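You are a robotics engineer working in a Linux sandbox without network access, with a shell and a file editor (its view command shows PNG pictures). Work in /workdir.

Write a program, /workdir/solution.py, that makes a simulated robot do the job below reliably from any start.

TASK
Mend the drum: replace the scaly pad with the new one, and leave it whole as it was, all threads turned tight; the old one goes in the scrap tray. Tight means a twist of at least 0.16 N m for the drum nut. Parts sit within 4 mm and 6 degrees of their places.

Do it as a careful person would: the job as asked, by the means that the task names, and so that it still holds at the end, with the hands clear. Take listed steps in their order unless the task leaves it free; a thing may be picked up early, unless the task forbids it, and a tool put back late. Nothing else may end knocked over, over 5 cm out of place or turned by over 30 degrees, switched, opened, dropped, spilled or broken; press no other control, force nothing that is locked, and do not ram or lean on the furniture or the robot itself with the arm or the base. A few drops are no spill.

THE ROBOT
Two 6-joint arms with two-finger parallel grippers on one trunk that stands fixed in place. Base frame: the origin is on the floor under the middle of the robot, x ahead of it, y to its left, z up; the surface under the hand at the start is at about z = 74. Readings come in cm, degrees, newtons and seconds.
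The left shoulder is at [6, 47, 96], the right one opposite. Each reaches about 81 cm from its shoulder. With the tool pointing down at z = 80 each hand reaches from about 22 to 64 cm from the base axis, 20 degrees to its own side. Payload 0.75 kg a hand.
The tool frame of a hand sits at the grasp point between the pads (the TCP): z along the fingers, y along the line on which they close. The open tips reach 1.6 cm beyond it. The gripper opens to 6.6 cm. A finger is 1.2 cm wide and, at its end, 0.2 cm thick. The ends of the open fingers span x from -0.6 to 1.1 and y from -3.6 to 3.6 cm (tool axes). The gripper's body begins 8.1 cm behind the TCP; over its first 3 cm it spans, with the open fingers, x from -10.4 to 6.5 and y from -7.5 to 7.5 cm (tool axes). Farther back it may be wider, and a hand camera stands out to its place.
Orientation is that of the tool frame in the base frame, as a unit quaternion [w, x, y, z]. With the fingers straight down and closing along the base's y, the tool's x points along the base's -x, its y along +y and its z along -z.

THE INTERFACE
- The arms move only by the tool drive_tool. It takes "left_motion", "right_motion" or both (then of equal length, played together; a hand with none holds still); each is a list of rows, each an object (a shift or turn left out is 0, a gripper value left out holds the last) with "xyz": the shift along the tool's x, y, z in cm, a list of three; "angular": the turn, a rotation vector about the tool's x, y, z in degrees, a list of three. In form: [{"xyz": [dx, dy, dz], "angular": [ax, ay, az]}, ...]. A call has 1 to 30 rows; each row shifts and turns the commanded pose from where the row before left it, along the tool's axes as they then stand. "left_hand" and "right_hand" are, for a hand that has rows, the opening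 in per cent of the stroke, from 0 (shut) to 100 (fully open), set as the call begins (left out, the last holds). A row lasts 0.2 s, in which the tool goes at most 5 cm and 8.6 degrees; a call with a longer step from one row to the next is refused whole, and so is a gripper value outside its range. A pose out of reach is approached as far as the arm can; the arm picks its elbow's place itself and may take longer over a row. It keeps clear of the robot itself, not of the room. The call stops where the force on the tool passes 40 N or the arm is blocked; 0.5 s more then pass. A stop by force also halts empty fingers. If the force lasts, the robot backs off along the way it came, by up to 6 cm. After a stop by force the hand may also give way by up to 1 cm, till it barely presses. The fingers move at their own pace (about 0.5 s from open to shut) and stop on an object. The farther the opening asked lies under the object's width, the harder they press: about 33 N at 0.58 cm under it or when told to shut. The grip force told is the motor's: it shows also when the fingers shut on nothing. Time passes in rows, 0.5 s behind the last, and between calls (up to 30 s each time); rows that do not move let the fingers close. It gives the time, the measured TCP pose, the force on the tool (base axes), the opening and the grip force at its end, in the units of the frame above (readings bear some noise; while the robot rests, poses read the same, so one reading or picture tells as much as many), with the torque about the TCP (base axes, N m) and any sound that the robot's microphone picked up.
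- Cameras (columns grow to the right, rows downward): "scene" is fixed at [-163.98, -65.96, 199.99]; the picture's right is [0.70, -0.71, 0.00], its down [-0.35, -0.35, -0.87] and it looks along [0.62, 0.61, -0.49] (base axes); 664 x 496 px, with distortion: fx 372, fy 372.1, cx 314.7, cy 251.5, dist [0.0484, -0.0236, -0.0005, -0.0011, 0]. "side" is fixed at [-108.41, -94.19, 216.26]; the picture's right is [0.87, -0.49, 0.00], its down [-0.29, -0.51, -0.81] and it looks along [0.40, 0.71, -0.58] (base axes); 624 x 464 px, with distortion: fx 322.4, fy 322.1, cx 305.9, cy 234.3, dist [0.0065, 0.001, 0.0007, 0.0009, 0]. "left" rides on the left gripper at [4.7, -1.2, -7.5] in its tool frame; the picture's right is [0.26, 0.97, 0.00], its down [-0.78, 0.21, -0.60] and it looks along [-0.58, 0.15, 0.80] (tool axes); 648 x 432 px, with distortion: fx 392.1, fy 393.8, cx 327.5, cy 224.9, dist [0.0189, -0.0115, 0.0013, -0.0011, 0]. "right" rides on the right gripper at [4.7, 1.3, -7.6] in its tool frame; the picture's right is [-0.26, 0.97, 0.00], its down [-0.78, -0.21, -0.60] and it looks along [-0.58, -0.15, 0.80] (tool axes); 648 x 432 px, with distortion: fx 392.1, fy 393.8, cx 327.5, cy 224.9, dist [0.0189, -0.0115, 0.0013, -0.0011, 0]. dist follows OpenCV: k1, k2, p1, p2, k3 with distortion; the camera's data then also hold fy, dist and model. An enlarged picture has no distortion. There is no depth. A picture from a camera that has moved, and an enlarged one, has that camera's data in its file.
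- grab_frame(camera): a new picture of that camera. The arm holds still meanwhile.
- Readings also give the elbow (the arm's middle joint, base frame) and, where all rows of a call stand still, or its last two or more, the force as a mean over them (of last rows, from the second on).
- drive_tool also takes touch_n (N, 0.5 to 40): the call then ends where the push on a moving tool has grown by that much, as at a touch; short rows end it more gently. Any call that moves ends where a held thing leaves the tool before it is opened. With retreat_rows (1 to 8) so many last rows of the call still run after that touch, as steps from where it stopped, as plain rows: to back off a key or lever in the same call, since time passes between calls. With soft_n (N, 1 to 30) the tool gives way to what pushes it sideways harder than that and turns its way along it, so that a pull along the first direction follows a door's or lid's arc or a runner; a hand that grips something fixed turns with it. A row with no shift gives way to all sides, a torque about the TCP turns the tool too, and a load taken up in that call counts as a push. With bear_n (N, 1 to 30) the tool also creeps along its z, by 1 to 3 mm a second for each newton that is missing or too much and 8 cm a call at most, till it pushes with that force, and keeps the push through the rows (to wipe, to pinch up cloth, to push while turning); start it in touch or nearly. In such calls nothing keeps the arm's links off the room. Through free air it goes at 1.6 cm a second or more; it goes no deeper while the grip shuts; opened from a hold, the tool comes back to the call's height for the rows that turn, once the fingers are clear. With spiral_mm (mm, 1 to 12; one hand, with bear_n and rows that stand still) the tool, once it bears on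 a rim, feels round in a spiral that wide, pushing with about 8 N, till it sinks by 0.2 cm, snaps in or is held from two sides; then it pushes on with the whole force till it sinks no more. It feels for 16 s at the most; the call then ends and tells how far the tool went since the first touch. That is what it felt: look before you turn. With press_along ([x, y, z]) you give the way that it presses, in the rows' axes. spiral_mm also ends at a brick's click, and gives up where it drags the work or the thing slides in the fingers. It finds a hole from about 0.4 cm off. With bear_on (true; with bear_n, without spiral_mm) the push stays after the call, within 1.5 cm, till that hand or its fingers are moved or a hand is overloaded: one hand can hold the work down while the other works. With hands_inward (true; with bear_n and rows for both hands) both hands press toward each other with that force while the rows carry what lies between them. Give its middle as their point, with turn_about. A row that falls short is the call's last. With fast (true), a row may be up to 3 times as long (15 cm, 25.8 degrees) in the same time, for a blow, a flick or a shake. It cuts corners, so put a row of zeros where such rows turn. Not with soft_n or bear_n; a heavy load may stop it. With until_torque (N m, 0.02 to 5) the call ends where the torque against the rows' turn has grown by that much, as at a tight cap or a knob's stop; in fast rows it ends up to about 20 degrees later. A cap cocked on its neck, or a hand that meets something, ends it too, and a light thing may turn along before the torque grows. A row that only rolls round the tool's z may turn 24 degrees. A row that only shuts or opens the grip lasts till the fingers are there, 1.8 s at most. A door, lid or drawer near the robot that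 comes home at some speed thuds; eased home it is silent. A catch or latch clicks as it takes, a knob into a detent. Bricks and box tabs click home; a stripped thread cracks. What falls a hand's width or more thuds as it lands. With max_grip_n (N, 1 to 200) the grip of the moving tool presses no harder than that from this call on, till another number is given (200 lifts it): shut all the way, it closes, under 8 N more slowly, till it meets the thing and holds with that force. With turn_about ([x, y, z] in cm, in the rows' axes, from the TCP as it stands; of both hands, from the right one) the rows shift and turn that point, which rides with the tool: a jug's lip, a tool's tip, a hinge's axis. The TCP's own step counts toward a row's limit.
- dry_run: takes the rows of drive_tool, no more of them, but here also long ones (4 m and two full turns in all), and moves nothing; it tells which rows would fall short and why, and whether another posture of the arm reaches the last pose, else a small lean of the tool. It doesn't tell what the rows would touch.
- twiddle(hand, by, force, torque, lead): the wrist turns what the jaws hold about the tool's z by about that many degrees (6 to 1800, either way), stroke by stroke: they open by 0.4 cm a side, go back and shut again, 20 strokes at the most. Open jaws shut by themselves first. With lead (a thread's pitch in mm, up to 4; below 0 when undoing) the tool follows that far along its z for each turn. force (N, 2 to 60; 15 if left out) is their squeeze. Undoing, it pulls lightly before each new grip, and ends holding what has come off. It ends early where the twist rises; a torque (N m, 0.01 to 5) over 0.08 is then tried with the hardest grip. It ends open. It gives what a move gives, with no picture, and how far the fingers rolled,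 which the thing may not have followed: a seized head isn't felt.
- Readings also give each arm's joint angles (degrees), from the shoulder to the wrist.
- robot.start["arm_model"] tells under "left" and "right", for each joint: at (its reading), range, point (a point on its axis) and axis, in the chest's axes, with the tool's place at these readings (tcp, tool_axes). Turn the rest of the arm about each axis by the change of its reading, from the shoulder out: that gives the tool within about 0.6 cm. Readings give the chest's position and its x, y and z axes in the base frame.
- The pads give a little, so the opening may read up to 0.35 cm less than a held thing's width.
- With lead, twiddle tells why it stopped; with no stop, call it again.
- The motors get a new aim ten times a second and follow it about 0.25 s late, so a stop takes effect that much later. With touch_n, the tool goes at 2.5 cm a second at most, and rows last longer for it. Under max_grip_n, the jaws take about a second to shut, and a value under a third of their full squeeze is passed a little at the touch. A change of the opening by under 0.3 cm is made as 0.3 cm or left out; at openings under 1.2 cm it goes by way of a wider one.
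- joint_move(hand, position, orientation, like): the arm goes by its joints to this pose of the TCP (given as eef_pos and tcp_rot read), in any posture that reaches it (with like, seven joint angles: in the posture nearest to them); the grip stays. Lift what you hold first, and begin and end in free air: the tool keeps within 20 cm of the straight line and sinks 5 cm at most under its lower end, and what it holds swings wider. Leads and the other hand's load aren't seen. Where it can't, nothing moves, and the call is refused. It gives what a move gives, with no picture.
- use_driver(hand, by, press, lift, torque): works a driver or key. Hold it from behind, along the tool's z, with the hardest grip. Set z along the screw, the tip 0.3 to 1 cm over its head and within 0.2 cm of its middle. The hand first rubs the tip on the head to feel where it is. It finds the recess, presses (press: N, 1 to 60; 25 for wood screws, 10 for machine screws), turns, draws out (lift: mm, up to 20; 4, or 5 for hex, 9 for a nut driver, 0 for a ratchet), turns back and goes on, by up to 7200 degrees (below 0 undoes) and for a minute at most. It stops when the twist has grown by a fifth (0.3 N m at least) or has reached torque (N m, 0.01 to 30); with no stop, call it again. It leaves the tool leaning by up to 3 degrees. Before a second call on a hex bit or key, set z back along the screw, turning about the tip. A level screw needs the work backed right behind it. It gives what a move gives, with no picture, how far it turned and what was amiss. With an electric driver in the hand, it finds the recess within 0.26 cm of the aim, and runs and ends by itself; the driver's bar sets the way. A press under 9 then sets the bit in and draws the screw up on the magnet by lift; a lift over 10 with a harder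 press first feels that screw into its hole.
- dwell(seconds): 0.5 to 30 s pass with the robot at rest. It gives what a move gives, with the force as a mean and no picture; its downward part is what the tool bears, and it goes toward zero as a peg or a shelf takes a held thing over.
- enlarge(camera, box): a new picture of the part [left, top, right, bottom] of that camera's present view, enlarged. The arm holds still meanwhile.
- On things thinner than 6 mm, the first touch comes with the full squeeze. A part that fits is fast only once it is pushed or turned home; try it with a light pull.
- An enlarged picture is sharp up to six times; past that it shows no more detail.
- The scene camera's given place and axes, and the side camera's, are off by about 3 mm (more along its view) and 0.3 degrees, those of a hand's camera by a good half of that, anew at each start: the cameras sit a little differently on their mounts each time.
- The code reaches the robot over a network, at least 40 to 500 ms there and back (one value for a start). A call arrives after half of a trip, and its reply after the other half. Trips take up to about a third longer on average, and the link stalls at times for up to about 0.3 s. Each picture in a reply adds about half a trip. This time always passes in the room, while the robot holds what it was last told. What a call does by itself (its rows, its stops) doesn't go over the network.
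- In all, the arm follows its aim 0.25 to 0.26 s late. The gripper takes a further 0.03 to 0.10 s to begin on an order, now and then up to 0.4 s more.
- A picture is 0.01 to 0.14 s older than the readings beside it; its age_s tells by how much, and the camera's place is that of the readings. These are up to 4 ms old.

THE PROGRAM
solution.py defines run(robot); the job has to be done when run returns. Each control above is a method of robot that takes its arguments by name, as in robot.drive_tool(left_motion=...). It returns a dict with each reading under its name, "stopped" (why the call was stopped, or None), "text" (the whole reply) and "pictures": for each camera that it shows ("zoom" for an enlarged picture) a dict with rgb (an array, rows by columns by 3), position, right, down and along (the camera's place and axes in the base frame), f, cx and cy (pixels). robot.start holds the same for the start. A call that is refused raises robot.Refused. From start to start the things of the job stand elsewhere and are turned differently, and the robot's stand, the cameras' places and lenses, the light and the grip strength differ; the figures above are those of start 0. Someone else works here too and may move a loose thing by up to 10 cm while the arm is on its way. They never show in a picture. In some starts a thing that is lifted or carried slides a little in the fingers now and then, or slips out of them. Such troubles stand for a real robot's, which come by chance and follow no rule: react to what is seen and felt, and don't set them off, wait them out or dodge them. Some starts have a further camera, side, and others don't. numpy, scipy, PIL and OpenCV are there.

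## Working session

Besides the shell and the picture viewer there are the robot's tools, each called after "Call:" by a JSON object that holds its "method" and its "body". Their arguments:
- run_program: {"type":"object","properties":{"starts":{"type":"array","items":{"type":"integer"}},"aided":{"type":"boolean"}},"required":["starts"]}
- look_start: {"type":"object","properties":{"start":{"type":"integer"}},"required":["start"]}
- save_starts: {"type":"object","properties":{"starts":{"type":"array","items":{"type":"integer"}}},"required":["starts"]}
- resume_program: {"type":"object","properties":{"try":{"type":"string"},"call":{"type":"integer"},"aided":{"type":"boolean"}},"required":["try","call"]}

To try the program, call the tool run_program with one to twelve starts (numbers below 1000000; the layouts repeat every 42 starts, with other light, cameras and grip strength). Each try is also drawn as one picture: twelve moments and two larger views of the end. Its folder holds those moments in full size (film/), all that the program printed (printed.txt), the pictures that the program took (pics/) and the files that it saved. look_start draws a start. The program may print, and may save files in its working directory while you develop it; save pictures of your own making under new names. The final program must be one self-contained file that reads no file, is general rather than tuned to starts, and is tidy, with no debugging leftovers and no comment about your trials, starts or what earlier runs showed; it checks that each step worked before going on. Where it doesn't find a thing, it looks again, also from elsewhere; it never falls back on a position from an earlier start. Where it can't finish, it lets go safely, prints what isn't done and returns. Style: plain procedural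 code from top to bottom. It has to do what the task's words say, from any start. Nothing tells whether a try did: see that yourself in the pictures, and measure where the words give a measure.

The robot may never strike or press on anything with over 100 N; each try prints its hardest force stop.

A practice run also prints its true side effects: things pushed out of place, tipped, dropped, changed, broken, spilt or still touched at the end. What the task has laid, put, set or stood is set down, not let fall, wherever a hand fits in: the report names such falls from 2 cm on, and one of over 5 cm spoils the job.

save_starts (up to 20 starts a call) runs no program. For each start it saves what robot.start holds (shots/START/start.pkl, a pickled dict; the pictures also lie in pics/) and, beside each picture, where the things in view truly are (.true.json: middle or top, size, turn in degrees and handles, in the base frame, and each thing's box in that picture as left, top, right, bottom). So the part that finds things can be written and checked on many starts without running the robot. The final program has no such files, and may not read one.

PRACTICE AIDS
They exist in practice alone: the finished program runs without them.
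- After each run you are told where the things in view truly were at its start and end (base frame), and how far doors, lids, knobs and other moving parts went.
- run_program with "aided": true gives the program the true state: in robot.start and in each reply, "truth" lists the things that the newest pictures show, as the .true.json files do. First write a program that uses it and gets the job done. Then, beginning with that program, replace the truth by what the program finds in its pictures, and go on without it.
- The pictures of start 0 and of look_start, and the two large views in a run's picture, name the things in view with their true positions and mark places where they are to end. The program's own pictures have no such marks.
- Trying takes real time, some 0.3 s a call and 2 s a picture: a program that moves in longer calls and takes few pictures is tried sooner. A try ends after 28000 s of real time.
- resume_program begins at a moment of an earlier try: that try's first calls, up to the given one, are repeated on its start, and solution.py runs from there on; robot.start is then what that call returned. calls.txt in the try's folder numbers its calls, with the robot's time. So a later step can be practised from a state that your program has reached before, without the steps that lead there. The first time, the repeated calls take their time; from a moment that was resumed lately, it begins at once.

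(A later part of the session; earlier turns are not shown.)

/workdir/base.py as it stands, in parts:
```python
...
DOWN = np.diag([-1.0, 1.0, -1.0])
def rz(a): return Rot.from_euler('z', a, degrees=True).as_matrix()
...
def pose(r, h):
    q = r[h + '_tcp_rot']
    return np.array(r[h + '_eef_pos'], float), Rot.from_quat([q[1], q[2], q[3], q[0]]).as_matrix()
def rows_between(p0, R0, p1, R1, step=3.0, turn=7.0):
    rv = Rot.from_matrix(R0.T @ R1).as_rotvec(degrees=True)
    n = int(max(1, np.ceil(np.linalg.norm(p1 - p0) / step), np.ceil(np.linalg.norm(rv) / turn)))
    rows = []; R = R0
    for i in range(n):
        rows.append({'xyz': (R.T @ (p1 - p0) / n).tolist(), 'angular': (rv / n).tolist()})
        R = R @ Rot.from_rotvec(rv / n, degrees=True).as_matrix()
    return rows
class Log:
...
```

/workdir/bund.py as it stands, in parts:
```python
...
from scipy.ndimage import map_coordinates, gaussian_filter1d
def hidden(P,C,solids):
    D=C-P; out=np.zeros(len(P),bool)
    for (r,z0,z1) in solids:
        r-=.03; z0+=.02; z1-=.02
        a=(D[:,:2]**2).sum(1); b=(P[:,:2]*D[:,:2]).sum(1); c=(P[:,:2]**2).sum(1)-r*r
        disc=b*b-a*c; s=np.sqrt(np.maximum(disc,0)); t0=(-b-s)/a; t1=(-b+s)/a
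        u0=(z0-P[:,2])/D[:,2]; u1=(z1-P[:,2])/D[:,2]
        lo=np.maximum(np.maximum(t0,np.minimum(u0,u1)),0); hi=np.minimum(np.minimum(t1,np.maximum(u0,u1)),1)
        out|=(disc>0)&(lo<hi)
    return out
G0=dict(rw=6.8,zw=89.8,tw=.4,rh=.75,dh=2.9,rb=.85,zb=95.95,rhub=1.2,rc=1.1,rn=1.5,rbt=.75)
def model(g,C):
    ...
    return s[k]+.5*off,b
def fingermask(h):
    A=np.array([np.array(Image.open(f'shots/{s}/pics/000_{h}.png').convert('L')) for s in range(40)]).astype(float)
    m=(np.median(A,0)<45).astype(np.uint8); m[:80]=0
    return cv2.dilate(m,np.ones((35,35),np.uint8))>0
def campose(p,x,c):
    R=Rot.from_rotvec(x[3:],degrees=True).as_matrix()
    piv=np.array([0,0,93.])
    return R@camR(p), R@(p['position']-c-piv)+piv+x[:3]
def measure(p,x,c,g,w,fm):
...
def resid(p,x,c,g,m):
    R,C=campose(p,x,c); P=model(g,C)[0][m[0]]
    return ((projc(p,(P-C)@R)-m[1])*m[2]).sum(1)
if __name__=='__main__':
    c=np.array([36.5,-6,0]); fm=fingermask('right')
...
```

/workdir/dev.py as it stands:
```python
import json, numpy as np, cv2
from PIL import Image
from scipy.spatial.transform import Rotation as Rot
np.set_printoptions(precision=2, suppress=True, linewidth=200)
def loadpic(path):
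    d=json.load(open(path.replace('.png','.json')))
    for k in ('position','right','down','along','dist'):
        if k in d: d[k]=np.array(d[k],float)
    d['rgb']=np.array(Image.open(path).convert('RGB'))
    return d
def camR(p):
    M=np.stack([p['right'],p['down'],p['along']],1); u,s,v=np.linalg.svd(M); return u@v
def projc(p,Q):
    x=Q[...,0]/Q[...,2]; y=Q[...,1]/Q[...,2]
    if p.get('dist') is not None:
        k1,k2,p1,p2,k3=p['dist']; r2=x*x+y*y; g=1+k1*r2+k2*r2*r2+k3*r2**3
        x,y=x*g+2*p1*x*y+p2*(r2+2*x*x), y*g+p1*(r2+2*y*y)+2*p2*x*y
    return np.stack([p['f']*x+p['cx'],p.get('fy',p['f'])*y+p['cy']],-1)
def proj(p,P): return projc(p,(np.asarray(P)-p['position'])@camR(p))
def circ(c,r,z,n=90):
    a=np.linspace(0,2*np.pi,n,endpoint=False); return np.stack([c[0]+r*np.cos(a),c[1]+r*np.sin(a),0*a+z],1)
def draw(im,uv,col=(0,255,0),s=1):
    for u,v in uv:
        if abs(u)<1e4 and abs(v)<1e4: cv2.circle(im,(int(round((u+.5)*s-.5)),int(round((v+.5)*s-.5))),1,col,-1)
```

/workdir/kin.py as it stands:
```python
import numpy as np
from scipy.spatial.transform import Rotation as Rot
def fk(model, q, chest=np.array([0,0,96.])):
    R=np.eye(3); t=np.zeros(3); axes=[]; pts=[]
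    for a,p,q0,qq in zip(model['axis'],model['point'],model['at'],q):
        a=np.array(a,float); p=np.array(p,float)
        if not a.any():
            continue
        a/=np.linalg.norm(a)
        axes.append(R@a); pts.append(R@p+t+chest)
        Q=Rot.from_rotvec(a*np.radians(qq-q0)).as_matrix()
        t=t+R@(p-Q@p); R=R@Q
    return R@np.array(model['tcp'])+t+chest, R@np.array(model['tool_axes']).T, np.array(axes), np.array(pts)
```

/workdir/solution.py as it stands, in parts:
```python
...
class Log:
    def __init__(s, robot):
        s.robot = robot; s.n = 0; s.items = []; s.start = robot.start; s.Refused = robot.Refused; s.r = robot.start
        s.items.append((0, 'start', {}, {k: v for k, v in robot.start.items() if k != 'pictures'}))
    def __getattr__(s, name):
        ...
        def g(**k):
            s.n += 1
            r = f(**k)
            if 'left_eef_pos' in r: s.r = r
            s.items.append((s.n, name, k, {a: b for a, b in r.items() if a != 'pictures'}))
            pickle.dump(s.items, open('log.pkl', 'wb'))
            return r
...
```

View /workdir/tmp/m.png

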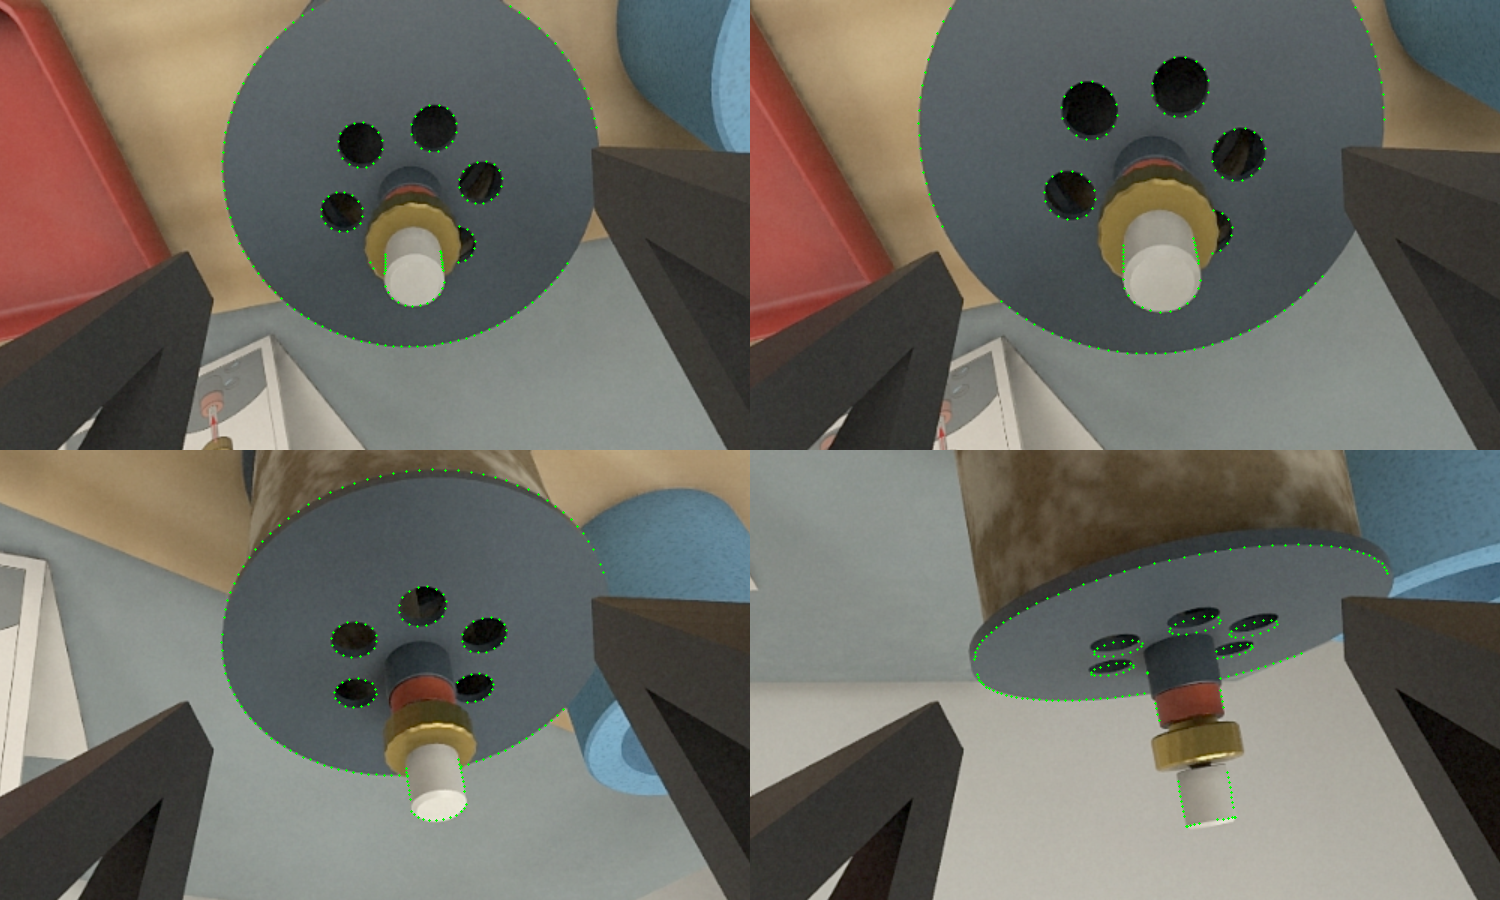

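```bash
cd /workdir; cat > exp1.py <<'E'
def run(robot):
    robot = Log(robot)
    def go(h, p, R, **k):
        p0, R0 = pose(robot.r, h)
        rows = rows_between(p0, R0, np.array(p, float), R)
        while rows:
            r = robot.drive_tool(**{h + '_motion': rows[:30]}, **k); rows = rows[30:]
    T = {t['name']: t for t in robot.r['truth']}
    c = np.array(T['end wheel']['centre']) * [1, 1, 0]
    h = 'right'
    go('left', [28, 28, 110], DOWN)
    R = rz(50) @ DOWN
    go(h, c + [-2, -2, 99], R)
    P0 = c + [-2, -2, 99]
    for ax in (0, 1, 2):
        cum = 0; out = []
        for s in [.1] * 8 + [-.1] * 12 + [.1] * 4:
            d = [0, 0, 0]; d[ax] = s; cum += s
            r = robot.drive_tool(right_motion=[{'xyz': d}])
            p, Rm = pose(r, h)
            e = R.T @ (p - P0)
            out.append('%.1f:%.2f,%.2f,%.2f(%.0f)' % (cum, *e, (R.T @ r['right_ft_force'])[ax]))
        print(ax, ' '.join(out))
    for ax in (0, 1):
        cum = 0; out = []
        for s in [.5] * 5 + [-.5] * 8 + [.5] * 3:
            d = [0, 0, 0]; d[ax] = s; cum += s
            r = robot.drive_tool(right_motion=[{'angular': d}])
            p, Rm = pose(r, h)
            out.append('%.1f:%.2f' % (cum, Rot.from_matrix(R.T @ Rm).as_rotvec(degrees=True)[ax]))
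        print(ax, ' '.join(out))
    for k in range(3):
        r = robot.dwell(seconds=3); print(R.T @ (pose(r, h)[0] - P0))
E
cat base.py exp1.py > solution.py
```

```text
(no output)
```

Call:
{"method": "run_program", "body": {"starts": [5], "aided": true}}

```text
start 5: the program ran to its end; ended at 118 s after 109 calls; force stops 0; side effects: none; picture: runs/005_start5/film.png
truly, at the start (base frame, cm): new pad middle [37.8, 19.9, 81.2], turned -21.0 degrees; end wheel middle [36.5, -1.0, 90.0], turned -90.0 degrees; scaly pad middle [36.5, -1.0, 83.4], turned -90.0 degrees; scrap top [36.0, -27.5, 75.6], turned -90.0 degrees; drum cage middle [36.5, -1.0, 85.5], turned -90.0 degrees; drum kit board middle [32.0, -1.0, 75.5], turned -90.0 degrees; scrap tray middle [36.0, -27.5, 76.9], turned -90.0 degrees
truly, at the end (base frame, cm): new pad middle [37.8, 19.9, 81.2], turned -21.0 degrees; end wheel middle [36.5, -1.0, 90.0], turned -90.0 degrees; thrust collar middle [36.5, -1.0, 91.9], turned -90.0 degrees; drum nut middle [36.5, -1.0, 93.1], turned -90.0 degrees; axle bush middle [36.5, -1.0, 95.0], turned -90.0 degrees; scaly pad middle [36.5, -1.0, 83.4], turned -90.0 degrees; scrap top [36.0, -27.5, 75.6], turned -90.0 degrees; drum cage middle [36.5, -1.0, 85.5], turned -90.0 degrees; drum kit board middle [32.0, -1.0, 75.5], turned -90.0 degrees; scrap tray middle [36.0, -27.5, 76.9], turned -90.0 degrees; drum leaflet middle [69.3, -26.5, 87.3], turned -74.0 degrees
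0 0.1:0.20,0.17,0.07(1) 0.2:0.19,0.17,0.07(1) 0.3:0.20,0.15,0.11(-4) 0.4:0.27,0.14,0.35(-6) 0.5:0.37,0.10,0.66(-8) 0.6:0.47,0.10,0.90(-8) 0.7:0.58,0.08,0.97(-8) 0.8:0.70,0.05,0.88(-8) 0.7:0.72,0.05,0.86(-0) 0.6:0.73,0.04,0.74(3) 0.5:0.67,0.04,0.60(3) 0.4:0.63,0.06,0.50(4) 0.3:0.48,0.08,0.11(7) 0.2:0.34,0.08,-0.07(7) 0.1:0.29,0.08,-0.11(8) 0.0:0.23,0.09,-0.13(7) -0.1:0.05,0.10,-0.01(8) -0.2:-0.01,0.10,-0.03(8) -0.3:-0.18,0.13,-0.08(7) -0.4:-0.25,0.11,-0.08(8) -0.3:-0.28,0.10,-0.08(2) -0.2:-0.34,0.13,-0.06(-3) -0.1:-0.19,0.10,0.39(-6) -0.0:-0.10,0.08,0.69(-7)
1 0.1:-0.04,0.05,0.68(0) 0.2:-0.10,0.06,0.67(0) 0.3:-0.05,0.04,0.66(0) 0.4:-0.01,0.05,0.64(-1) 0.5:-0.01,0.10,0.62(1) 0.6:0.05,0.27,0.58(-0) 0.7:0.08,0.39,0.52(-0) 0.8:0.08,0.45,0.47(-1) 0.7:0.08,0.51,0.46(-1) 0.6:0.07,0.52,0.44(0) 0.5:0.02,0.53,0.44(-1) 0.4:0.02,0.53,0.43(-0) 0.3:0.02,0.53,0.42(0) 0.2:0.02,0.47,0.42(1) 0.1:-0.00,0.42,0.42(1) 0.0:-0.02,0.36,0.42(-0) -0.1:-0.09,0.18,0.44(0) -0.2:-0.10,0.13,0.45(1) -0.3:-0.06,-0.07,0.62(0) -0.4:-0.05,-0.14,0.62(1) -0.3:-0.06,-0.15,0.64(2) -0.2:-0.01,-0.16,0.63(-0) -0.1:-0.01,-0.16,0.62(-0) -0.0:0.04,-0.16,0.60(0)
2 0.1:0.01,-0.15,0.59(-0) 0.2:-0.04,-0.16,0.57(0) 0.3:-0.07,-0.14,0.70(-2) 0.4:-0.09,-0.14,0.75(-1) 0.5:-0.12,-0.13,0.85(-2) 0.6:-0.10,-0.13,1.01(-1) 0.7:-0.08,-0.13,1.09(-1) 0.8:-0.09,-0.14,1.20(-1) 0.7:-0.07,-0.13,1.19(0) 0.6:-0.07,-0.13,1.19(0) 0.5:0.05,-0.12,1.00(2) 0.4:0.01,-0.13,0.87(2) 0.3:0.05,-0.13,0.85(2) 0.2:0.05,-0.13,0.83(2) 0.1:0.01,-0.11,0.55(2) 0.0:0.00,-0.11,0.53(1) -0.1:0.10,-0.12,0.49(3) -0.2:0.09,-0.10,0.35(3) -0.3:0.12,-0.10,0.33(2) -0.4:0.07,-0.11,0.16(2) -0.3:0.04,-0.12,0.07(2) -0.2:0.03,-0.12,0.05(-1) -0.1:-0.05,-0.09,0.10(-1) -0.0:-0.06,-0.08,0.14(0)
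0 0.5:0.27 1.0:0.88 1.5:1.61 2.0:2.17 2.5:2.53 2.0:2.27 1.5:1.54 1.0:1.29 0.5:0.73 0.0:0.06 -0.5:-0.09 -1.0:-0.86 -1.5:-0.91 -1.0:-0.91 -0.5:-0.75 0.0:0.02
1 0.5:0.82 1.0:1.13 1.5:1.74 2.0:2.11 2.5:2.56 2.0:2.56 1.5:2.35 1.0:2.25 0.5:1.99 0.0:1.33 -0.5:1.07 -1.0:0.15 -1.5:-0.11 -1.0:0.20 -0.5:0.66 0.0:0.62
[ 0.09 -0.11  0.26]
[ 0.07 -0.11  0.23]
[ 0.04 -0.1   0.21]
```

```bash
cd /workdir; cat >> kin.py <<'E'
IDX=[0,1,3,4,5,6]
def jac(model,q):
    p,R,A,P=fk(model,q); return np.vstack([np.cross(A,p-P).T,A.T]),p,R
def ik(model,q,p,R):
    q=np.array(q,float)
    for i in range(20):
        J,p0,R0=jac(model,q); e=np.r_[p-p0,Rot.from_matrix(R@R0.T).as_rotvec()]
        q[IDX]+=np.degrees(np.linalg.solve(J,e))
        if abs(e).max()<1e-5: break
    return q
E
cat > an1.py <<'E'
import pickle,sys
from kin import *
from base import pose
import numpy as np
from PIL import Image, ImageDraw
L=pickle.load(open(sys.argv[1]+'/log.pkl','rb'))
M=L[0][3]['arm_model']['right']
p,R=pose(L[0][3],'right'); qc=np.array(M['at']); out=[]
for n,name,k,r in L[1:]:
    for row in k.get('right_motion',[]):
        p=p+R@np.array(row.get('xyz',[0,0,0.])); R=R@Rot.from_rotvec(row.get('angular',[0,0,0]),degrees=True).as_matrix()
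        qc=ik(M,qc,p,R)
    if 'right_eef_pos' not in r: continue
    q=ik(M,r['right_joint angles'],*pose(r,'right')); J=jac(M,q)[0]
    tau=J[:3].T@np.array(r['right_ft_force'])/100+J[3:].T@np.array(r['right_wrist_torque'])
    out.append(np.r_[qc[IDX],q[IDX],tau])
out=np.array(out)[2:]
im=Image.new('RGB',(1500,1000),'white'); d=ImageDraw.Draw(im)
for j in range(6):
    a=out[:,j]-out[0,j]; b=out[:,6+j]-out[0,j]; s=75/max(abs(a).max(),abs(b).max()); y0=80+j*165
    d.line([(i*10,y0-v*s) for i,v in enumerate(a)],fill='red'); d.line([(i*10,y0-v*s) for i,v in enumerate(b)],fill='blue')
    e=a-b; t=out[:,12+j]; k=np.polyfit(e,t,1)
    d.text((0,y0-75),f'j{j} full={75/s:.2f} e in {e.min():.2f}..{e.max():.2f} k={k[0]:.3f} Nm/deg off={k[1]:.2f} res={np.std(t-np.polyval(k,e)):.3f}',fill='black')
    for ee,tt in zip(e,t): d.ellipse([1300+ee/abs(e).max()*75-1,y0-tt/abs(t).max()*75-1,1300+ee/abs(e).max()*75+1,y0-tt/abs(t).max()*75+1],fill='black')
    print(j,f'e in {e.min():.2f}..{e.max():.2f} k={k[0]:.3f} Nm/deg off={k[1]:.2f} res={np.std(t-np.polyval(k,e)):.3f}')
im.save('tmp/m.png')
E
python3 an1.py runs/005_start5
```

```text
0 e in -0.40..0.44 k=-0.249 Nm/deg off=-0.04 res=0.273
1 e in -1.99..0.21 k=0.744 Nm/deg off=0.79 res=0.556
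2 e in -0.41..2.19 k=-1.790 Nm/deg off=1.39 res=0.873
3 e in -0.56..0.30 k=0.018 Nm/deg off=-0.01 res=0.102
4 e in -1.46..0.12 k=1.229 Nm/deg off=0.58 res=0.869
5 e in -0.26..0.46 k=-0.151 Nm/deg off=0.02 res=0.027
```

View /workdir/tmp/m.png

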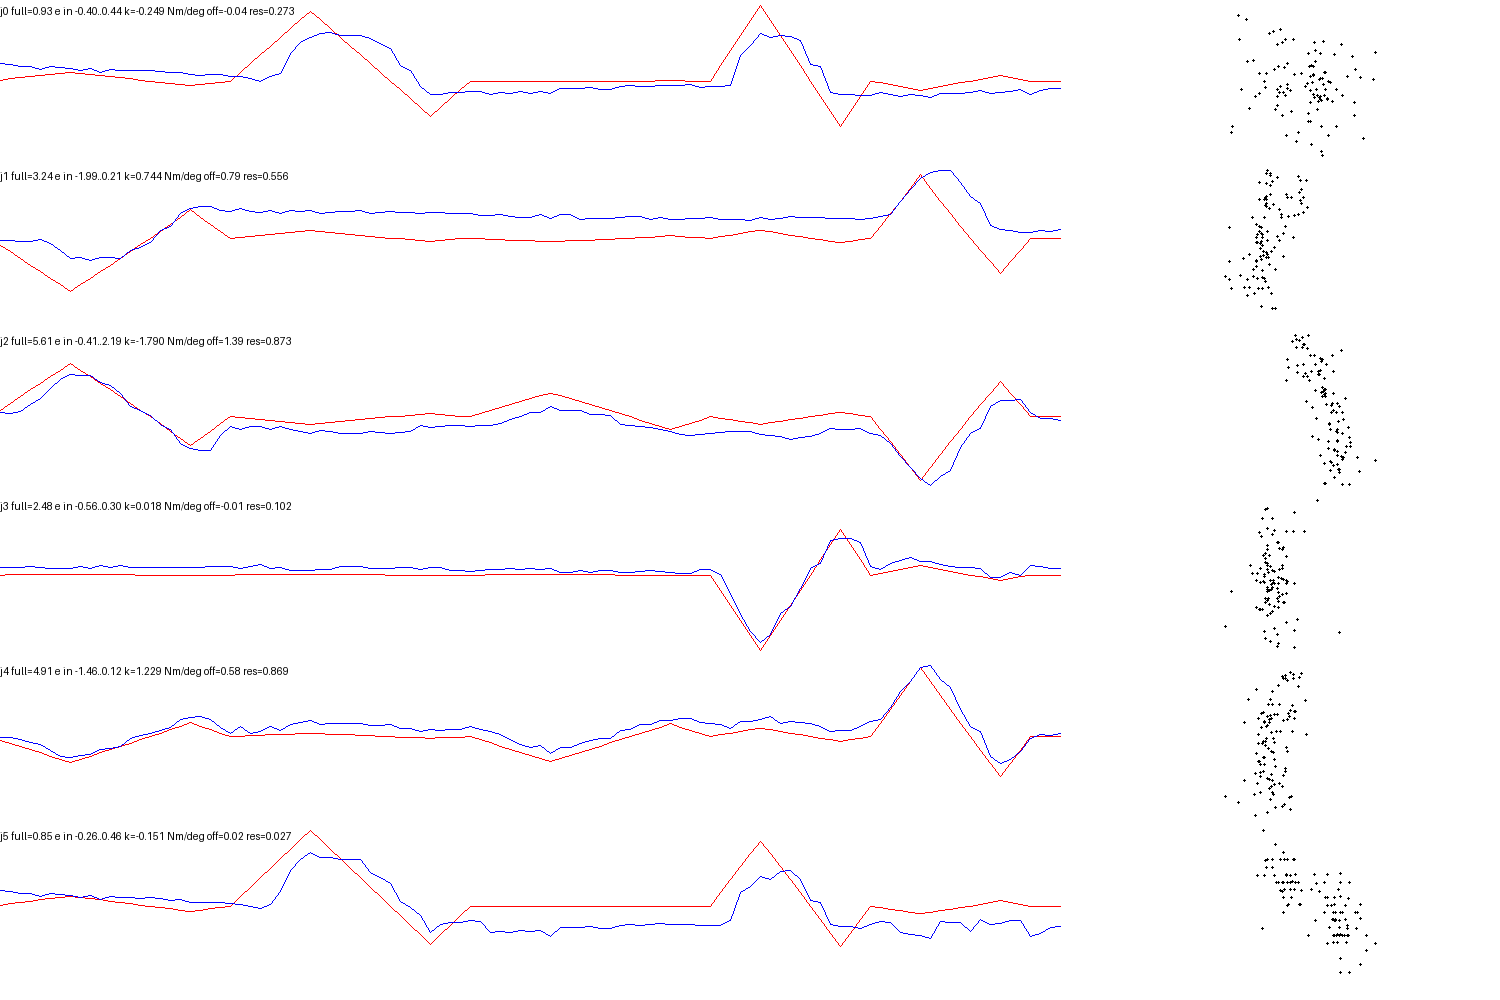

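```bash
cd /workdir; cat > base.py <<'E'
import numpy as np, pickle, time, cv2, os
from scipy.spatial.transform import Rotation as Rot
from scipy.optimize import least_squares
from scipy.ndimage import gaussian_filter1d
np.set_printoptions(precision=2, suppress=True, linewidth=200)
DOWN = np.diag([-1.0, 1.0, -1.0])
def rz(a): return Rot.from_euler('z', a, degrees=True).as_matrix()
def ry(a): return Rot.from_euler('y', a, degrees=True).as_matrix()
def rx(a): return Rot.from_euler('x', a, degrees=True).as_matrix()
def rv(R): return Rot.from_matrix(R).as_rotvec(degrees=True)
def pose(r, h):
    q = r[h + '_tcp_rot']
    return np.array(r[h + '_eef_pos'], float), Rot.from_quat([q[1], q[2], q[3], q[0]]).as_matrix()
def rows_between(p0, R0, p1, R1, step=3.0, turn=7.0):
    v = rv(R0.T @ R1)
    n = int(max(1, np.ceil(np.linalg.norm(p1 - p0) / step), np.ceil(np.linalg.norm(v) / turn)))
    rows = []; R = R0
    for i in range(n):
        rows.append({'xyz': (R.T @ (p1 - p0) / n).tolist(), 'angular': (v / n).tolist()})
        R = R @ Rot.from_rotvec(v / n, degrees=True).as_matrix()
    return rows
def extra(r):
    return [l for l in r['text'].split('\n') if not any(l.startswith(x) for x in ('left_','right_','chest','clock','left joints allow','right joints allow'))]
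class Log:
    def __init__(s, robot):
        s.robot = robot; s.n = 0; s.items = []; s.start = robot.start; s.Refused = robot.Refused; s.r = robot.start
        s.f = open('log.pkl', 'wb'); s.put(0, 'start', {}, robot.start)
    def put(s, n, name, k, r):
        d = dict(r)
        if 'pictures' in d:
            d['pictures'] = {c: dict(p, rgb=cv2.imencode('.png', p['rgb'])[1]) for c, p in d['pictures'].items()}
        pickle.dump((n, name, k, d), s.f); s.f.flush()
    def __getattr__(s, name):
        f = getattr(s.robot, name)
        def g(**k):
            s.n += 1
            r = f(**k)
            if 'left_eef_pos' in r: s.r = r
            s.put(s.n, name, k, r)
            return r
        return g
E
cat >> dev.py <<'E'
import pickle
def readlog(d):
    L=[]; f=open(d+'/log.pkl','rb')
    while True:
        try: L.append(pickle.load(f))
        except Exception: break
    return L
def logpics(d,L=None):
    out={}; last=None
    for n,name,k,r in (L or readlog(d)):
        if 'left_eef_pos' in r: last=r
        for c,p in r.get('pictures',{}).items():
            if n==0 and c not in ('left','right'): continue
            p=dict(p); p['png']=p.pop('rgb'); p['cam']=k.get('camera',c); p['reading']=last; p['truth']=r.get('truth'); p['n']=n; p['zoom']=c=='zoom'
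            out[n if n else c]=p
    return out
def dec(p):
    if 'rgb' not in p: p['rgb']=cv2.imdecode(p['png'],1)
    return p
def sheet(ims,labels,cols=4,scale=.75,out='tmp/m.png',gamma=.8):
    T=[]
    for im,l in zip(ims,labels):
        t=np.zeros((440,664,3),np.uint8); im=im[:440,:664]; t[:im.shape[0],:im.shape[1]]=(255*(im/255)**gamma)
        t=cv2.resize(t,None,fx=scale,fy=scale,interpolation=cv2.INTER_AREA); cv2.putText(t,str(l),(4,16),0,.55,(255,255,0),1); T.append(t)
    while len(T)%cols: T.append(T[0]*0)
    Image.fromarray(np.vstack([np.hstack(T[i:i+cols]) for i in range(0,len(T),cols)])).save(out)
E
cat > show.py <<'E'
import sys
from dev import *
P=logpics(sys.argv[1]); cols=int(sys.argv[2]); sc=float(sys.argv[3])
ks=[k for k in P if isinstance(k,int)]
if len(sys.argv)>4:
    sel=[]
    for a in sys.argv[4:]:
        if '-' in a: lo,hi=map(int,a.split('-')); sel+=[k for k in ks if lo<=k<=hi]
        else: sel.append(int(a))
    ks=sel
sheet([dec(P[k])['rgb'] for k in ks],[f"{k} {P[k]['cam']}" for k in ks],cols,sc); print(ks)
E
python3 - <<'E'
src=open('/workdir/bund.py').read()
a=src.index('def hidden'); b=src.index("def fingermask"); c=src.index('def campose'); d=src.index("if __name__")
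dv=open('/workdir/dev.py').read()
s=dv[dv.index('def camR'):dv.index('def circ')]+src[a:b]+src[c:d]
s=s.replace("G0=dict(rw=6.8,zw=89.8,tw=.4,rh=.75,dh=2.9,rb=.85,zb=95.95,rhub=1.2,rc=1.1,rn=1.5,rbt=.75)","G0=dict(rw=6.8,zw=89.8,tw=.4,rh=.79,dh=2.6,rb=.85,zb=95.8,rhub=1.2,rc=1.1,rn=1.47,rbt=.85)")
s+='''
def fitwheel(p,c):
    fm=cv2.dilate((cv2.blur(p['rgb'].max(2),(9,9))<45).astype(np.uint8),np.ones((9,9),np.uint8))>0
    fm[:, 230:440]=False; fm[:85]=False
    x=np.zeros(6)
    for w in (25,18,12,8,6,4,3):
        m=measure(p,x,c,G0,w,fm)
        x=least_squares(lambda x:np.r_[resid(p,x,c,G0,m),x[:3]*1,x[3:]*.3],x,loss='soft_l1',f_scale=w/5).x
    return x,np.median(abs(resid(p,x,c,G0,m)))
'''
open('/workdir/vis0.py','w').write(s)
E
cat > exp1.py <<'E'
def run(robot):
    robot = Log(robot)
    T = {t['name']: t for t in robot.r['truth']}
    c = np.array(T['end wheel']['centre']) * [1, 1, 0]
    E = {'left': (np.eye(3), np.zeros(3)), 'right': (np.eye(3), np.zeros(3))}
    piv = c + [0, 0, 93]
    def true(h):
        p, R = pose(robot.r, h); return E[h][0] @ (p - piv) + piv + E[h][1], E[h][0] @ R
    def go(h, p, R, n=1, step=3, **k):
        p = E[h][0].T @ (np.array(p, float) - piv - E[h][1]) + piv; R = E[h][0].T @ R
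        for i in range(n):
            p0, R0 = pose(robot.r, h)
            if i and np.linalg.norm(p - p0) < .06: break
            rows = rows_between(p0, R0, p, R, step)
            while rows:
                r = robot.drive_tool(**{h + '_motion': rows[:30]}, **k); rows = rows[30:]
            if r['stopped'] or extra(r): print(robot.n, r['stopped'], extra(r)); break
        print(robot.n, h, true(h)[0], 'err', pose(robot.r, h)[0] - p, i, robot.r[h + '_ft_force'], robot.r[h + '_opening'], robot.r[h + '_grip_force'])
    def tr(r, *names):
        print('   ', [(t['name'], t['centre'], t['tilt'], t['yaw']) for t in r['truth'] if t['name'] in names])
    def grip(h, pc, **k):
        r = robot.drive_tool(**{h + '_motion': [{}] * 3, h + '_hand': pc}, **k); print(robot.n, 'grip', r[h + '_opening'], r[h + '_grip_force'], true(h)[0], extra(r))
    def zoom(h, P, w=80):
        p = robot.grab_frame(camera=h)['pictures'][h]; u, v = proj(p, P)
        return robot.enlarge(camera=h, box=[int(u - w * 1.5), int(v - w), int(u + w * 1.5), int(v + w)])
    h = 'right'; R = rz(53) @ DOWN; out = -R[:, 0]
    RL = rz(-60) @ ry(-50) @ DOWN
    go('left', c + [0, 0, 102] + 14 * RL[:, 0] * [1, 1, 0] / np.hypot(*RL[:2, 0]), RL)
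    go('left', c + [0, 0, 95] + 13 * RL[:, 0] * [1, 1, 0] / np.hypot(*RL[:2, 0]), RL)
    go(h, c + [0, 0, 100] - 2 * out, R, 2)
    x, e = fitwheel(robot.grab_frame(camera=h)['pictures'][h], c); print(x, e)
    E[h] = Rot.from_rotvec(x[3:], degrees=True).as_matrix(), x[:3]
    go(h, c + [0, 0, 96], R, 6, right_hand=60)
    zoom('left', c + [0, 0, 94], 50)
    grip(h, 0, max_grip_n=20); tr(robot.grab_frame(camera=h), 'axle bush')
    for z in (96.5, 97, 97.5, 98, 99):
        go(h, c + [0, 0, z], R, 2)
    tr(zoom('left', c + [0, 0, 95], 50), 'axle bush')
    robot.grab_frame(camera=h)
    go(h, c + [-10, -14, 99], R)
    zoom('left', c + [0, 0, 94], 36)
    go(h, c + [-13, -16, 80], R, 2)
    go(h, c + [-13, -16, 77.2], R, 3, step=.5)
    grip(h, 60); go(h, c + [-13, -16, 84], R)
    tr(robot.grab_frame(camera=h), 'axle bush')
    go(h, c + [-10, -14, 99], R)
    go(h, c + [0, 0, 99], R)
    go(h, c + [0, 0, 94.3], R, 6)
    robot.grab_frame(camera=h)
    for k in range(4):
        r = robot.twiddle(hand=h, by=-720, force=20, torque=.5, lead=-1.25)
        print(robot.n, extra(r), true(h)[0], r[h + '_opening'])
        tr(zoom('left', c + [0, 0, 94], 50), 'drum nut', 'end wheel', 'drum cage')
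        if r[h + '_grip_force'] > 3: break
E
cat base.py vis0.py exp1.py > solution.py
```

```text
(no output)
```

Call:
{"method": "run_program", "body": {"starts": [1], "aided": true}}

```text
start 1: the program ran to its end; ended at 50 s after 44 calls; force stops 3, the hardest at 52 N; side effects: dr cage was pushed out of place; picture: runs/006_start1/film.png
truly, at the start (base frame, cm): new pad middle [35.4, 11.8, 81.2], turned -90.0 degrees; end wheel middle [36.5, -6.0, 90.0], turned -90.0 degrees; thrust collar middle [36.5, -6.0, 91.9], turned -90.0 degrees; drum nut middle [36.5, -6.0, 93.1], turned -90.0 degrees; axle bush middle [36.5, -6.0, 95.0], turned -90.0 degrees; scaly pad middle [36.5, -6.0, 83.4], turned -90.0 degrees; scrap top [36.0, -32.5, 75.6], turned -90.0 degrees; drum cage middle [36.5, -6.0, 85.5], turned -90.0 degrees; drum kit board middle [32.0, -6.0, 75.5], turned -90.0 degrees; scrap tray middle [36.0, -32.5, 76.9], turned -90.0 degrees
truly, at the end (base frame, cm): new pad middle [35.4, 11.8, 81.2], turned -90.0 degrees; end wheel middle [26.9, -15.5, 89.7], turned -90.0 degrees; thrust collar middle [26.8, -14.8, 91.4], turned -83.0 degrees; drum nut middle [26.8, -14.4, 92.6], turned -95.0 degrees; scaly pad middle [27.2, -17.9, 83.5], turned -94.0 degrees; scrap top [36.0, -32.5, 75.6], turned -90.0 degrees; drum kit board middle [32.0, -6.0, 75.5], turned -90.0 degrees; drum cage middle [27.1, -17.2, 85.5], turned -95.0 degrees; scrap tray middle [36.0, -32.5, 76.9], turned -90.0 degrees; drum leaflet middle [66.0, -37.0, 87.3], turned -74.0 degrees
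4] 1.56 19.8
19 right [36.48 -6.06 96.63] err [-0.02 -0.06 -0.36] 1 [-0.2, -0.7, -6.5] 1.56 19.4
21 right [36.61 -5.81 98.05] err [0.11 0.2  0.55] 1 [4.7, 5.6, -2.8] 1.56 19.8
23 right [36.52 -6.07 98.57] err [ 0.01 -0.07  0.58] 1 [-2.4, -4.1, -6.4] 1.56 19.4
25 right [36.6 -6.  99.4] err [0.1  0.   0.41] 1 [-5.4, -5.9, -5.9] 1.56 19.3
    [('axle bush', [36.6, -6.0, 98.6], 1, -89.0)]
29 right [ 26.9  -19.81  98.66] err [ 0.41  0.18 -0.33] 0 [2.4, 3.3, -3.0] 1.56 19.2
32 stopped in row 5 (right hand): the force on the tool passed its limit at 52 N (the readings are from after the stop); the commanded pose is now the measured one ['heard: pop', 'stops so far: 1, the hardest at 52 N', 'stopped in row 5 (right hand): the force on the tool passed its limit at 52 N (the readings are from after the stop); the commanded pose is now the measured one']
32 right [ 25.99 -19.01  93.95] err [ 2.46  3.05 13.94] 0 [1.0, 0.0, -2.3] 0.28 0.1
34 None ['stops so far: 2, the hardest at 52 N']
34 right [ 26.71 -18.15  89.77] err [ 3.21  3.87 12.56] 0 [-2.1, -6.8, 22.0] 0.0 12.3
35 grip 1.0 0.0 [ 27.3  -17.64  91.34] ["right hand out of reach, approached as far as the arm can: row 1 (row 1: the arm can't take that pose from this posture; short by 0.0 cm and 5.0 degrees)", 'stops so far: 2, the hardest at 52 N']
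36 stopped in row 3 (right hand): the force on the tool passed its limit at 40 N (the readings are from after the stop); the commanded pose is now the measured one ['stops so far: 3, the hardest at 52 N', 'stopped in row 3 (right hand): the force on the tool passed its limit at 40 N (the readings are from after the stop); the commanded pose is now the measured one']
36 right [ 26.73 -17.44  90.54] err [3.31 4.53 6.52] 0 [-2.7, 3.0, 2.5] 2.68 0.1
    [('axle bush', [27.3, -13.6, 94.5], 20, 3.0)]
38 None ['stops so far: 3, the hardest at 52 N']
38 right [ 26.95 -20.46  98.67] err [ 0.44 -0.47 -0.32] 0 [-1.7, -1.0, -0.9] 1.0 0.1
39 None ['stops so far: 3, the hardest at 52 N']
39 right [36.85 -6.15 99.41] err [ 0.34 -0.16  0.42] 0 [-4.8, -5.8, -1.8] 1.0 0.0
40 None ['stops so far: 3, the hardest at 52 N']
40 right [36.64 -5.54 94.82] err [0.15 0.46 0.52] 0 [1.5, 1.9, 0.9] 1.0 0.1
42 ['stops so far: 3, the hardest at 52 N', 'fingers rolled: 0.0', 'strokes: 0', 'stopped: the jaws are shut, and hold nothing'] [36.59 -5.52 94.69] 0.0
    [('end wheel', [26.9, -15.5, 89.7], 22, -90.0), ('drum nut', [26.8, -14.4, 92.6], 22, -95.0), ('drum cage', [27.1, -17.2, 85.5], 22, -95.0)]
```

```bash
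cd /workdir; head -8 runs/006_start1/printed.txt; python3 show.py runs/006_start1 4 .72
```

```text
1 left [ 29.34   6.01 101.65] err [-0.16 -0.11 -0.35] 0 [0.5, -3.0, 0.5] 6.6 0.2
2 left [29.94  4.95 96.05] err [-0.06 -0.31  1.05] 0 [1.3, 0.0, 1.5] 6.6 0.1
4 right [35.39 -7.54 99.95] err [ 0.09  0.06 -0.05] 1 [-3.8, -5.0, -2.5] 6.6 0.1
[ 0.01  0.23 -0.39  0.53  0.49  1.66] 0.07722822648638154
11 right [36.48 -6.11 95.72] err [-0.03 -0.11 -0.27] 5 [-2.4, -2.6, -1.0] 4.0 0.0
14 grip 1.56 19.8 [36.47 -6.05 95.74] []
    [('axle bush', [36.5, -6.0, 95.0], 0, -90.0)]
17 right [36.6  -5.92 96.2 ] err [ 0.11  0.08 -0.3 ] 1 [1.5, 2.8, -2.4] 1.56 19.8
[5, 12, 13, 15, 26, 27, 28, 30, 31, 37, 41, 43, 44]
```

View /workdir/tmp/m.png

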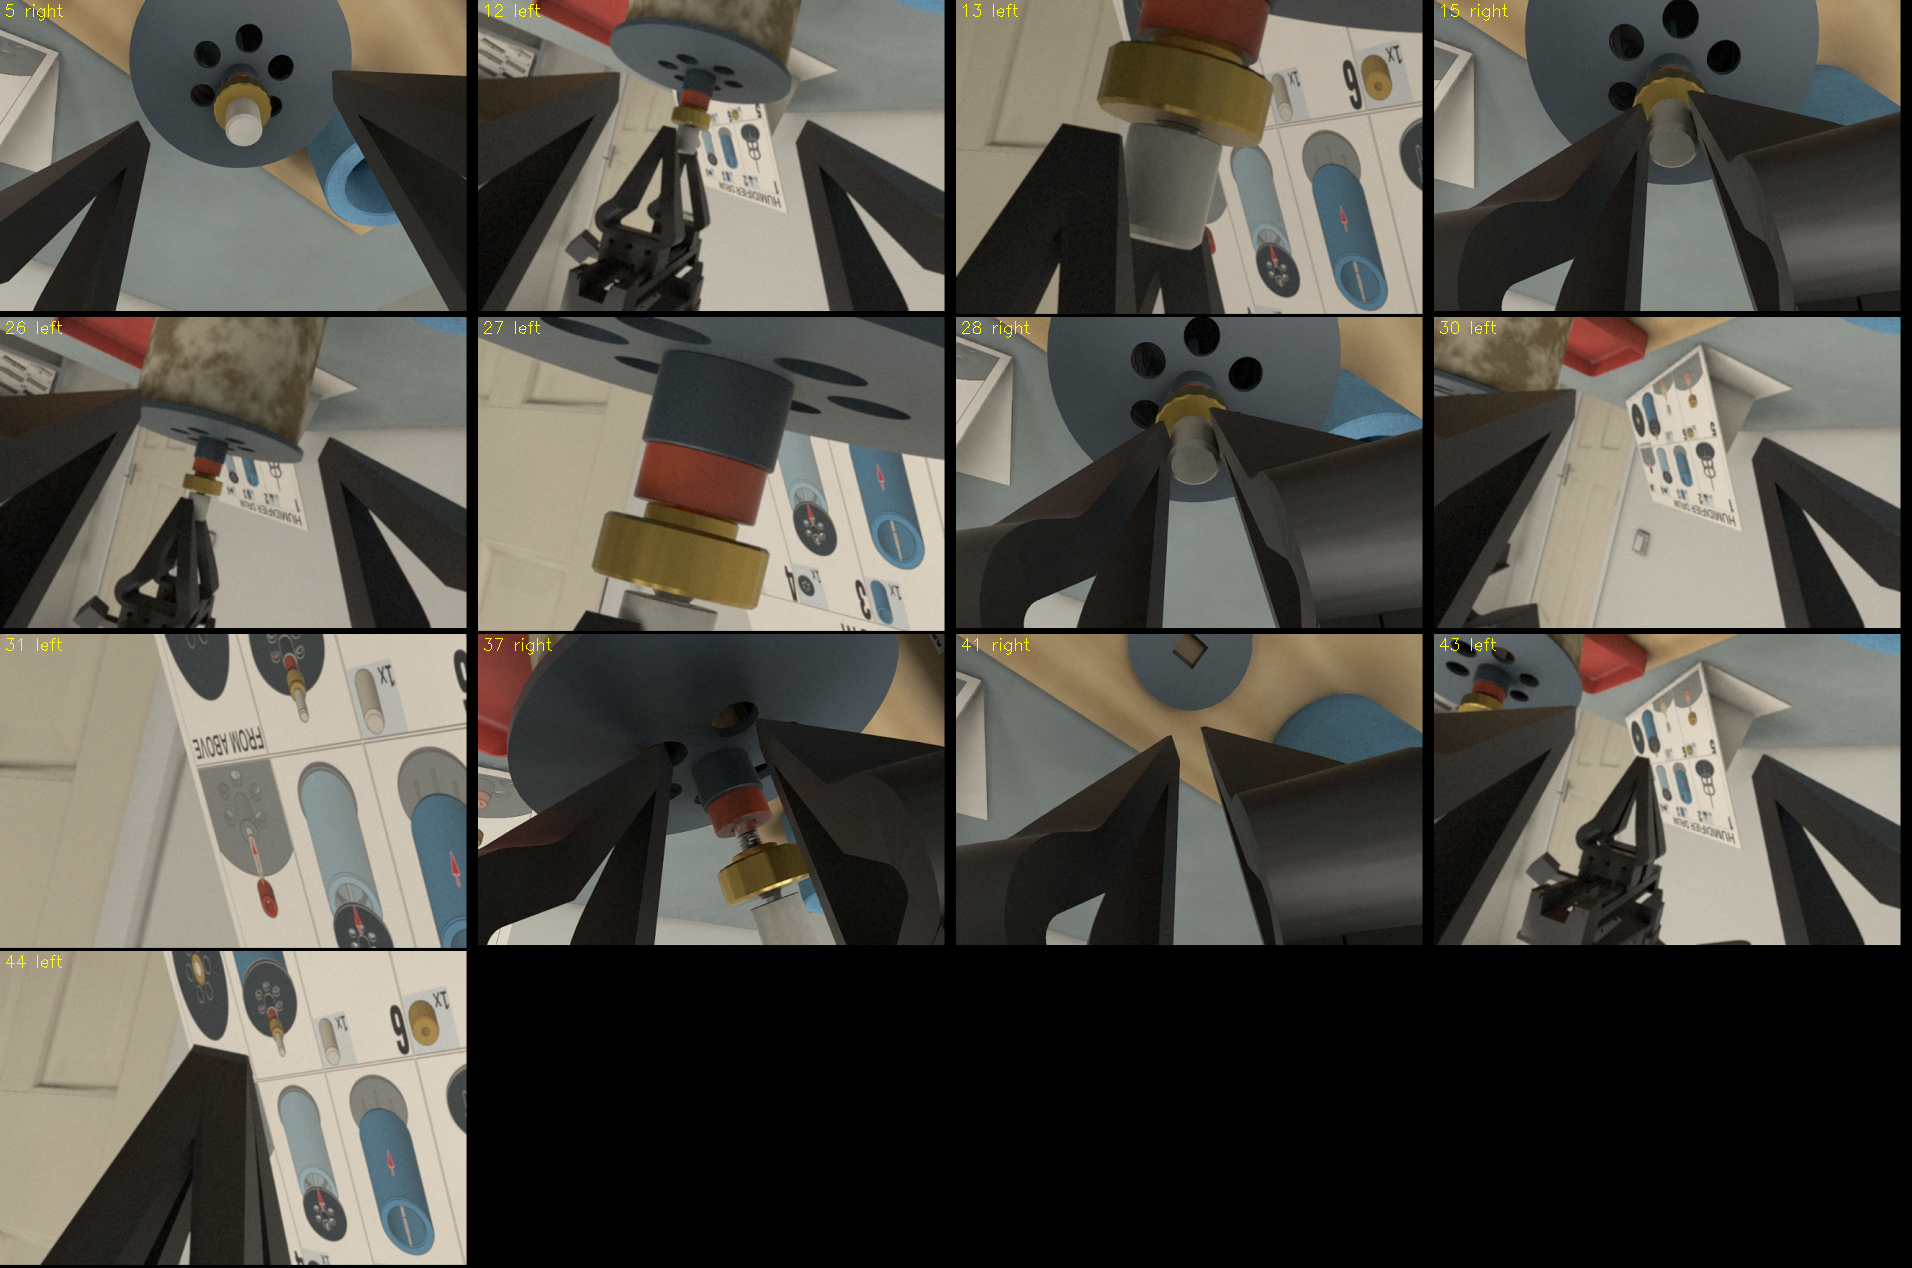

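```bash
cd /workdir; cat > common1.py <<'E'
def setup(rb, c0=None):
    global robot, c, E, piv
    robot = Log(rb)
    T = {t['name']: t for t in robot.r['truth']}
    c = np.array(c0 if c0 is not None else T['drum cage']['centre']) * [1, 1, 0]
    E = {'left': (np.eye(3), np.zeros(3)), 'right': (np.eye(3), np.zeros(3))}
    piv = c + [0, 0, 93]
def true(h):
    p, R = pose(robot.r, h); return E[h][0] @ (p - piv) + piv + E[h][1], E[h][0] @ R
def go(h, p, R, n=1, step=3, gain=.7, **k):
    p = E[h][0].T @ (np.array(p, float) - piv - E[h][1]) + piv; R = E[h][0].T @ R
    for i in range(n):
        p0, R0 = pose(robot.r, h)
        if i and np.linalg.norm(p - p0) < .08: break
        rows = rows_between(p0, R0, p if i == 0 else p0 + gain * (p - p0), R, step)
        while rows:
            r = robot.drive_tool(**{h + '_motion': rows[:30]}, **k); rows = rows[30:]
        if r['stopped'] or [l for l in extra(r) if 'so far' not in l]: print(robot.n, extra(r))
        if r['stopped']: break
    print(robot.n, h, true(h)[0], 'err', pose(robot.r, h)[0] - p, i, robot.r[h + '_ft_force'], robot.r[h + '_opening'], robot.r[h + '_grip_force'])
def rel(h, d, n=1, **k):
    R = pose(robot.r, h)[1]
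    r = robot.drive_tool(**{h + '_motion': [{'xyz': (R.T @ np.array(d, float) / n).tolist()}] * n}, **k)
    print(robot.n, 'rel', h, true(h)[0], r[h + '_ft_force'], r[h + '_opening'], extra(r))
def tr(r, *names):
    print('   ', [(t['name'], t['centre'], t['tilt'], t['yaw']) for t in r['truth'] if t['name'] in names])
def grip(h, pc, **k):
    r = robot.drive_tool(**{h + '_motion': [{}] * 3, h + '_hand': pc}, **k); print(robot.n, 'grip', r[h + '_opening'], r[h + '_grip_force'], true(h)[0], extra(r))
def zoom(h, P, w=80):
    import math
    p0, R0 = pose(robot.r, h); s = robot.start['pictures'][h]; ps, Rs = pose(robot.start, h); M = R0 @ Rs.T
    p = dict(s, position=p0 + M @ (s['position'] - ps), right=M @ s['right'], down=M @ s['down'], along=M @ s['along'])
    u, v = proj(p, E[h][0].T @ (np.array(P, float) - piv - E[h][1]) + piv)
    u = np.clip(u, w * 1.5, 647 - w * 1.5); v = np.clip(v, w, 431 - w)
    return robot.enlarge(camera=h, box=[int(u - w * 1.5), int(v - w), int(u + w * 1.5), int(v + w)])
def calib(h):
    x, e = fitwheel(robot.grab_frame(camera=h)['pictures'][h], c); print('fit', h, x, e)
    E[h] = Rot.from_rotvec(x[3:], degrees=True).as_matrix(), x[:3]
def ev(a): return np.array([np.cos(np.radians(a)), np.sin(np.radians(a)), 0])
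Z = np.array([0, 0, 1.])
E
cat > exp1.py <<'E'
def run(rb):
    setup(rb)
    h = 'right'; R = rz(53) @ DOWN
    go('right', [30, -25, 108], R)
    RL = rz(-60) @ ry(-25) @ DOWN
    go('left', c + 99 * Z - 8 * ev(-60), RL, 2); calib('left')
    RL = rz(-60) @ ry(-60) @ DOWN
    go('left', c + 98 * Z - 14 * ev(-60), RL, left_hand=0)
    go(h, c + 100 * Z - 2 * ev(53), R, 2); calib(h)
    robot.grab_frame(camera='left')
    go(h, c + 96.2 * Z, R, 6, right_hand=60)
    go('left', c + 92.5 * Z - 9 * ev(-60), RL)
    go('left', c + 92 * Z - 5 * ev(-60), RL, 3)
    rel('left', [0, 0, -2.5], 10, touch_n=6)
    for k in range(4): rel('left', [0, 0, -.5], 2)
    tr(robot.grab_frame(camera='left'), 'end wheel')
    robot.enlarge(camera='scene', box=[400, 200, 540, 300])
    grip(h, 0, max_grip_n=30)
    for k in range(8):
        rel(h, [0, 0, .5], 2); print('      L', true('left')[0], robot.r['left_ft_force'])
    tr(robot.grab_frame(camera=h), 'axle bush', 'end wheel')
    rel('left', [0, 0, 4], 4)
    go('left', c + 96 * Z - 12 * ev(-60), rz(-60) @ ry(-50) @ DOWN, left_hand=100)
    zoom('left', c + 95.5 * Z, 50)
E
cat base.py vis0.py common1.py exp1.py > solution.py
```

```text
(no output)
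```

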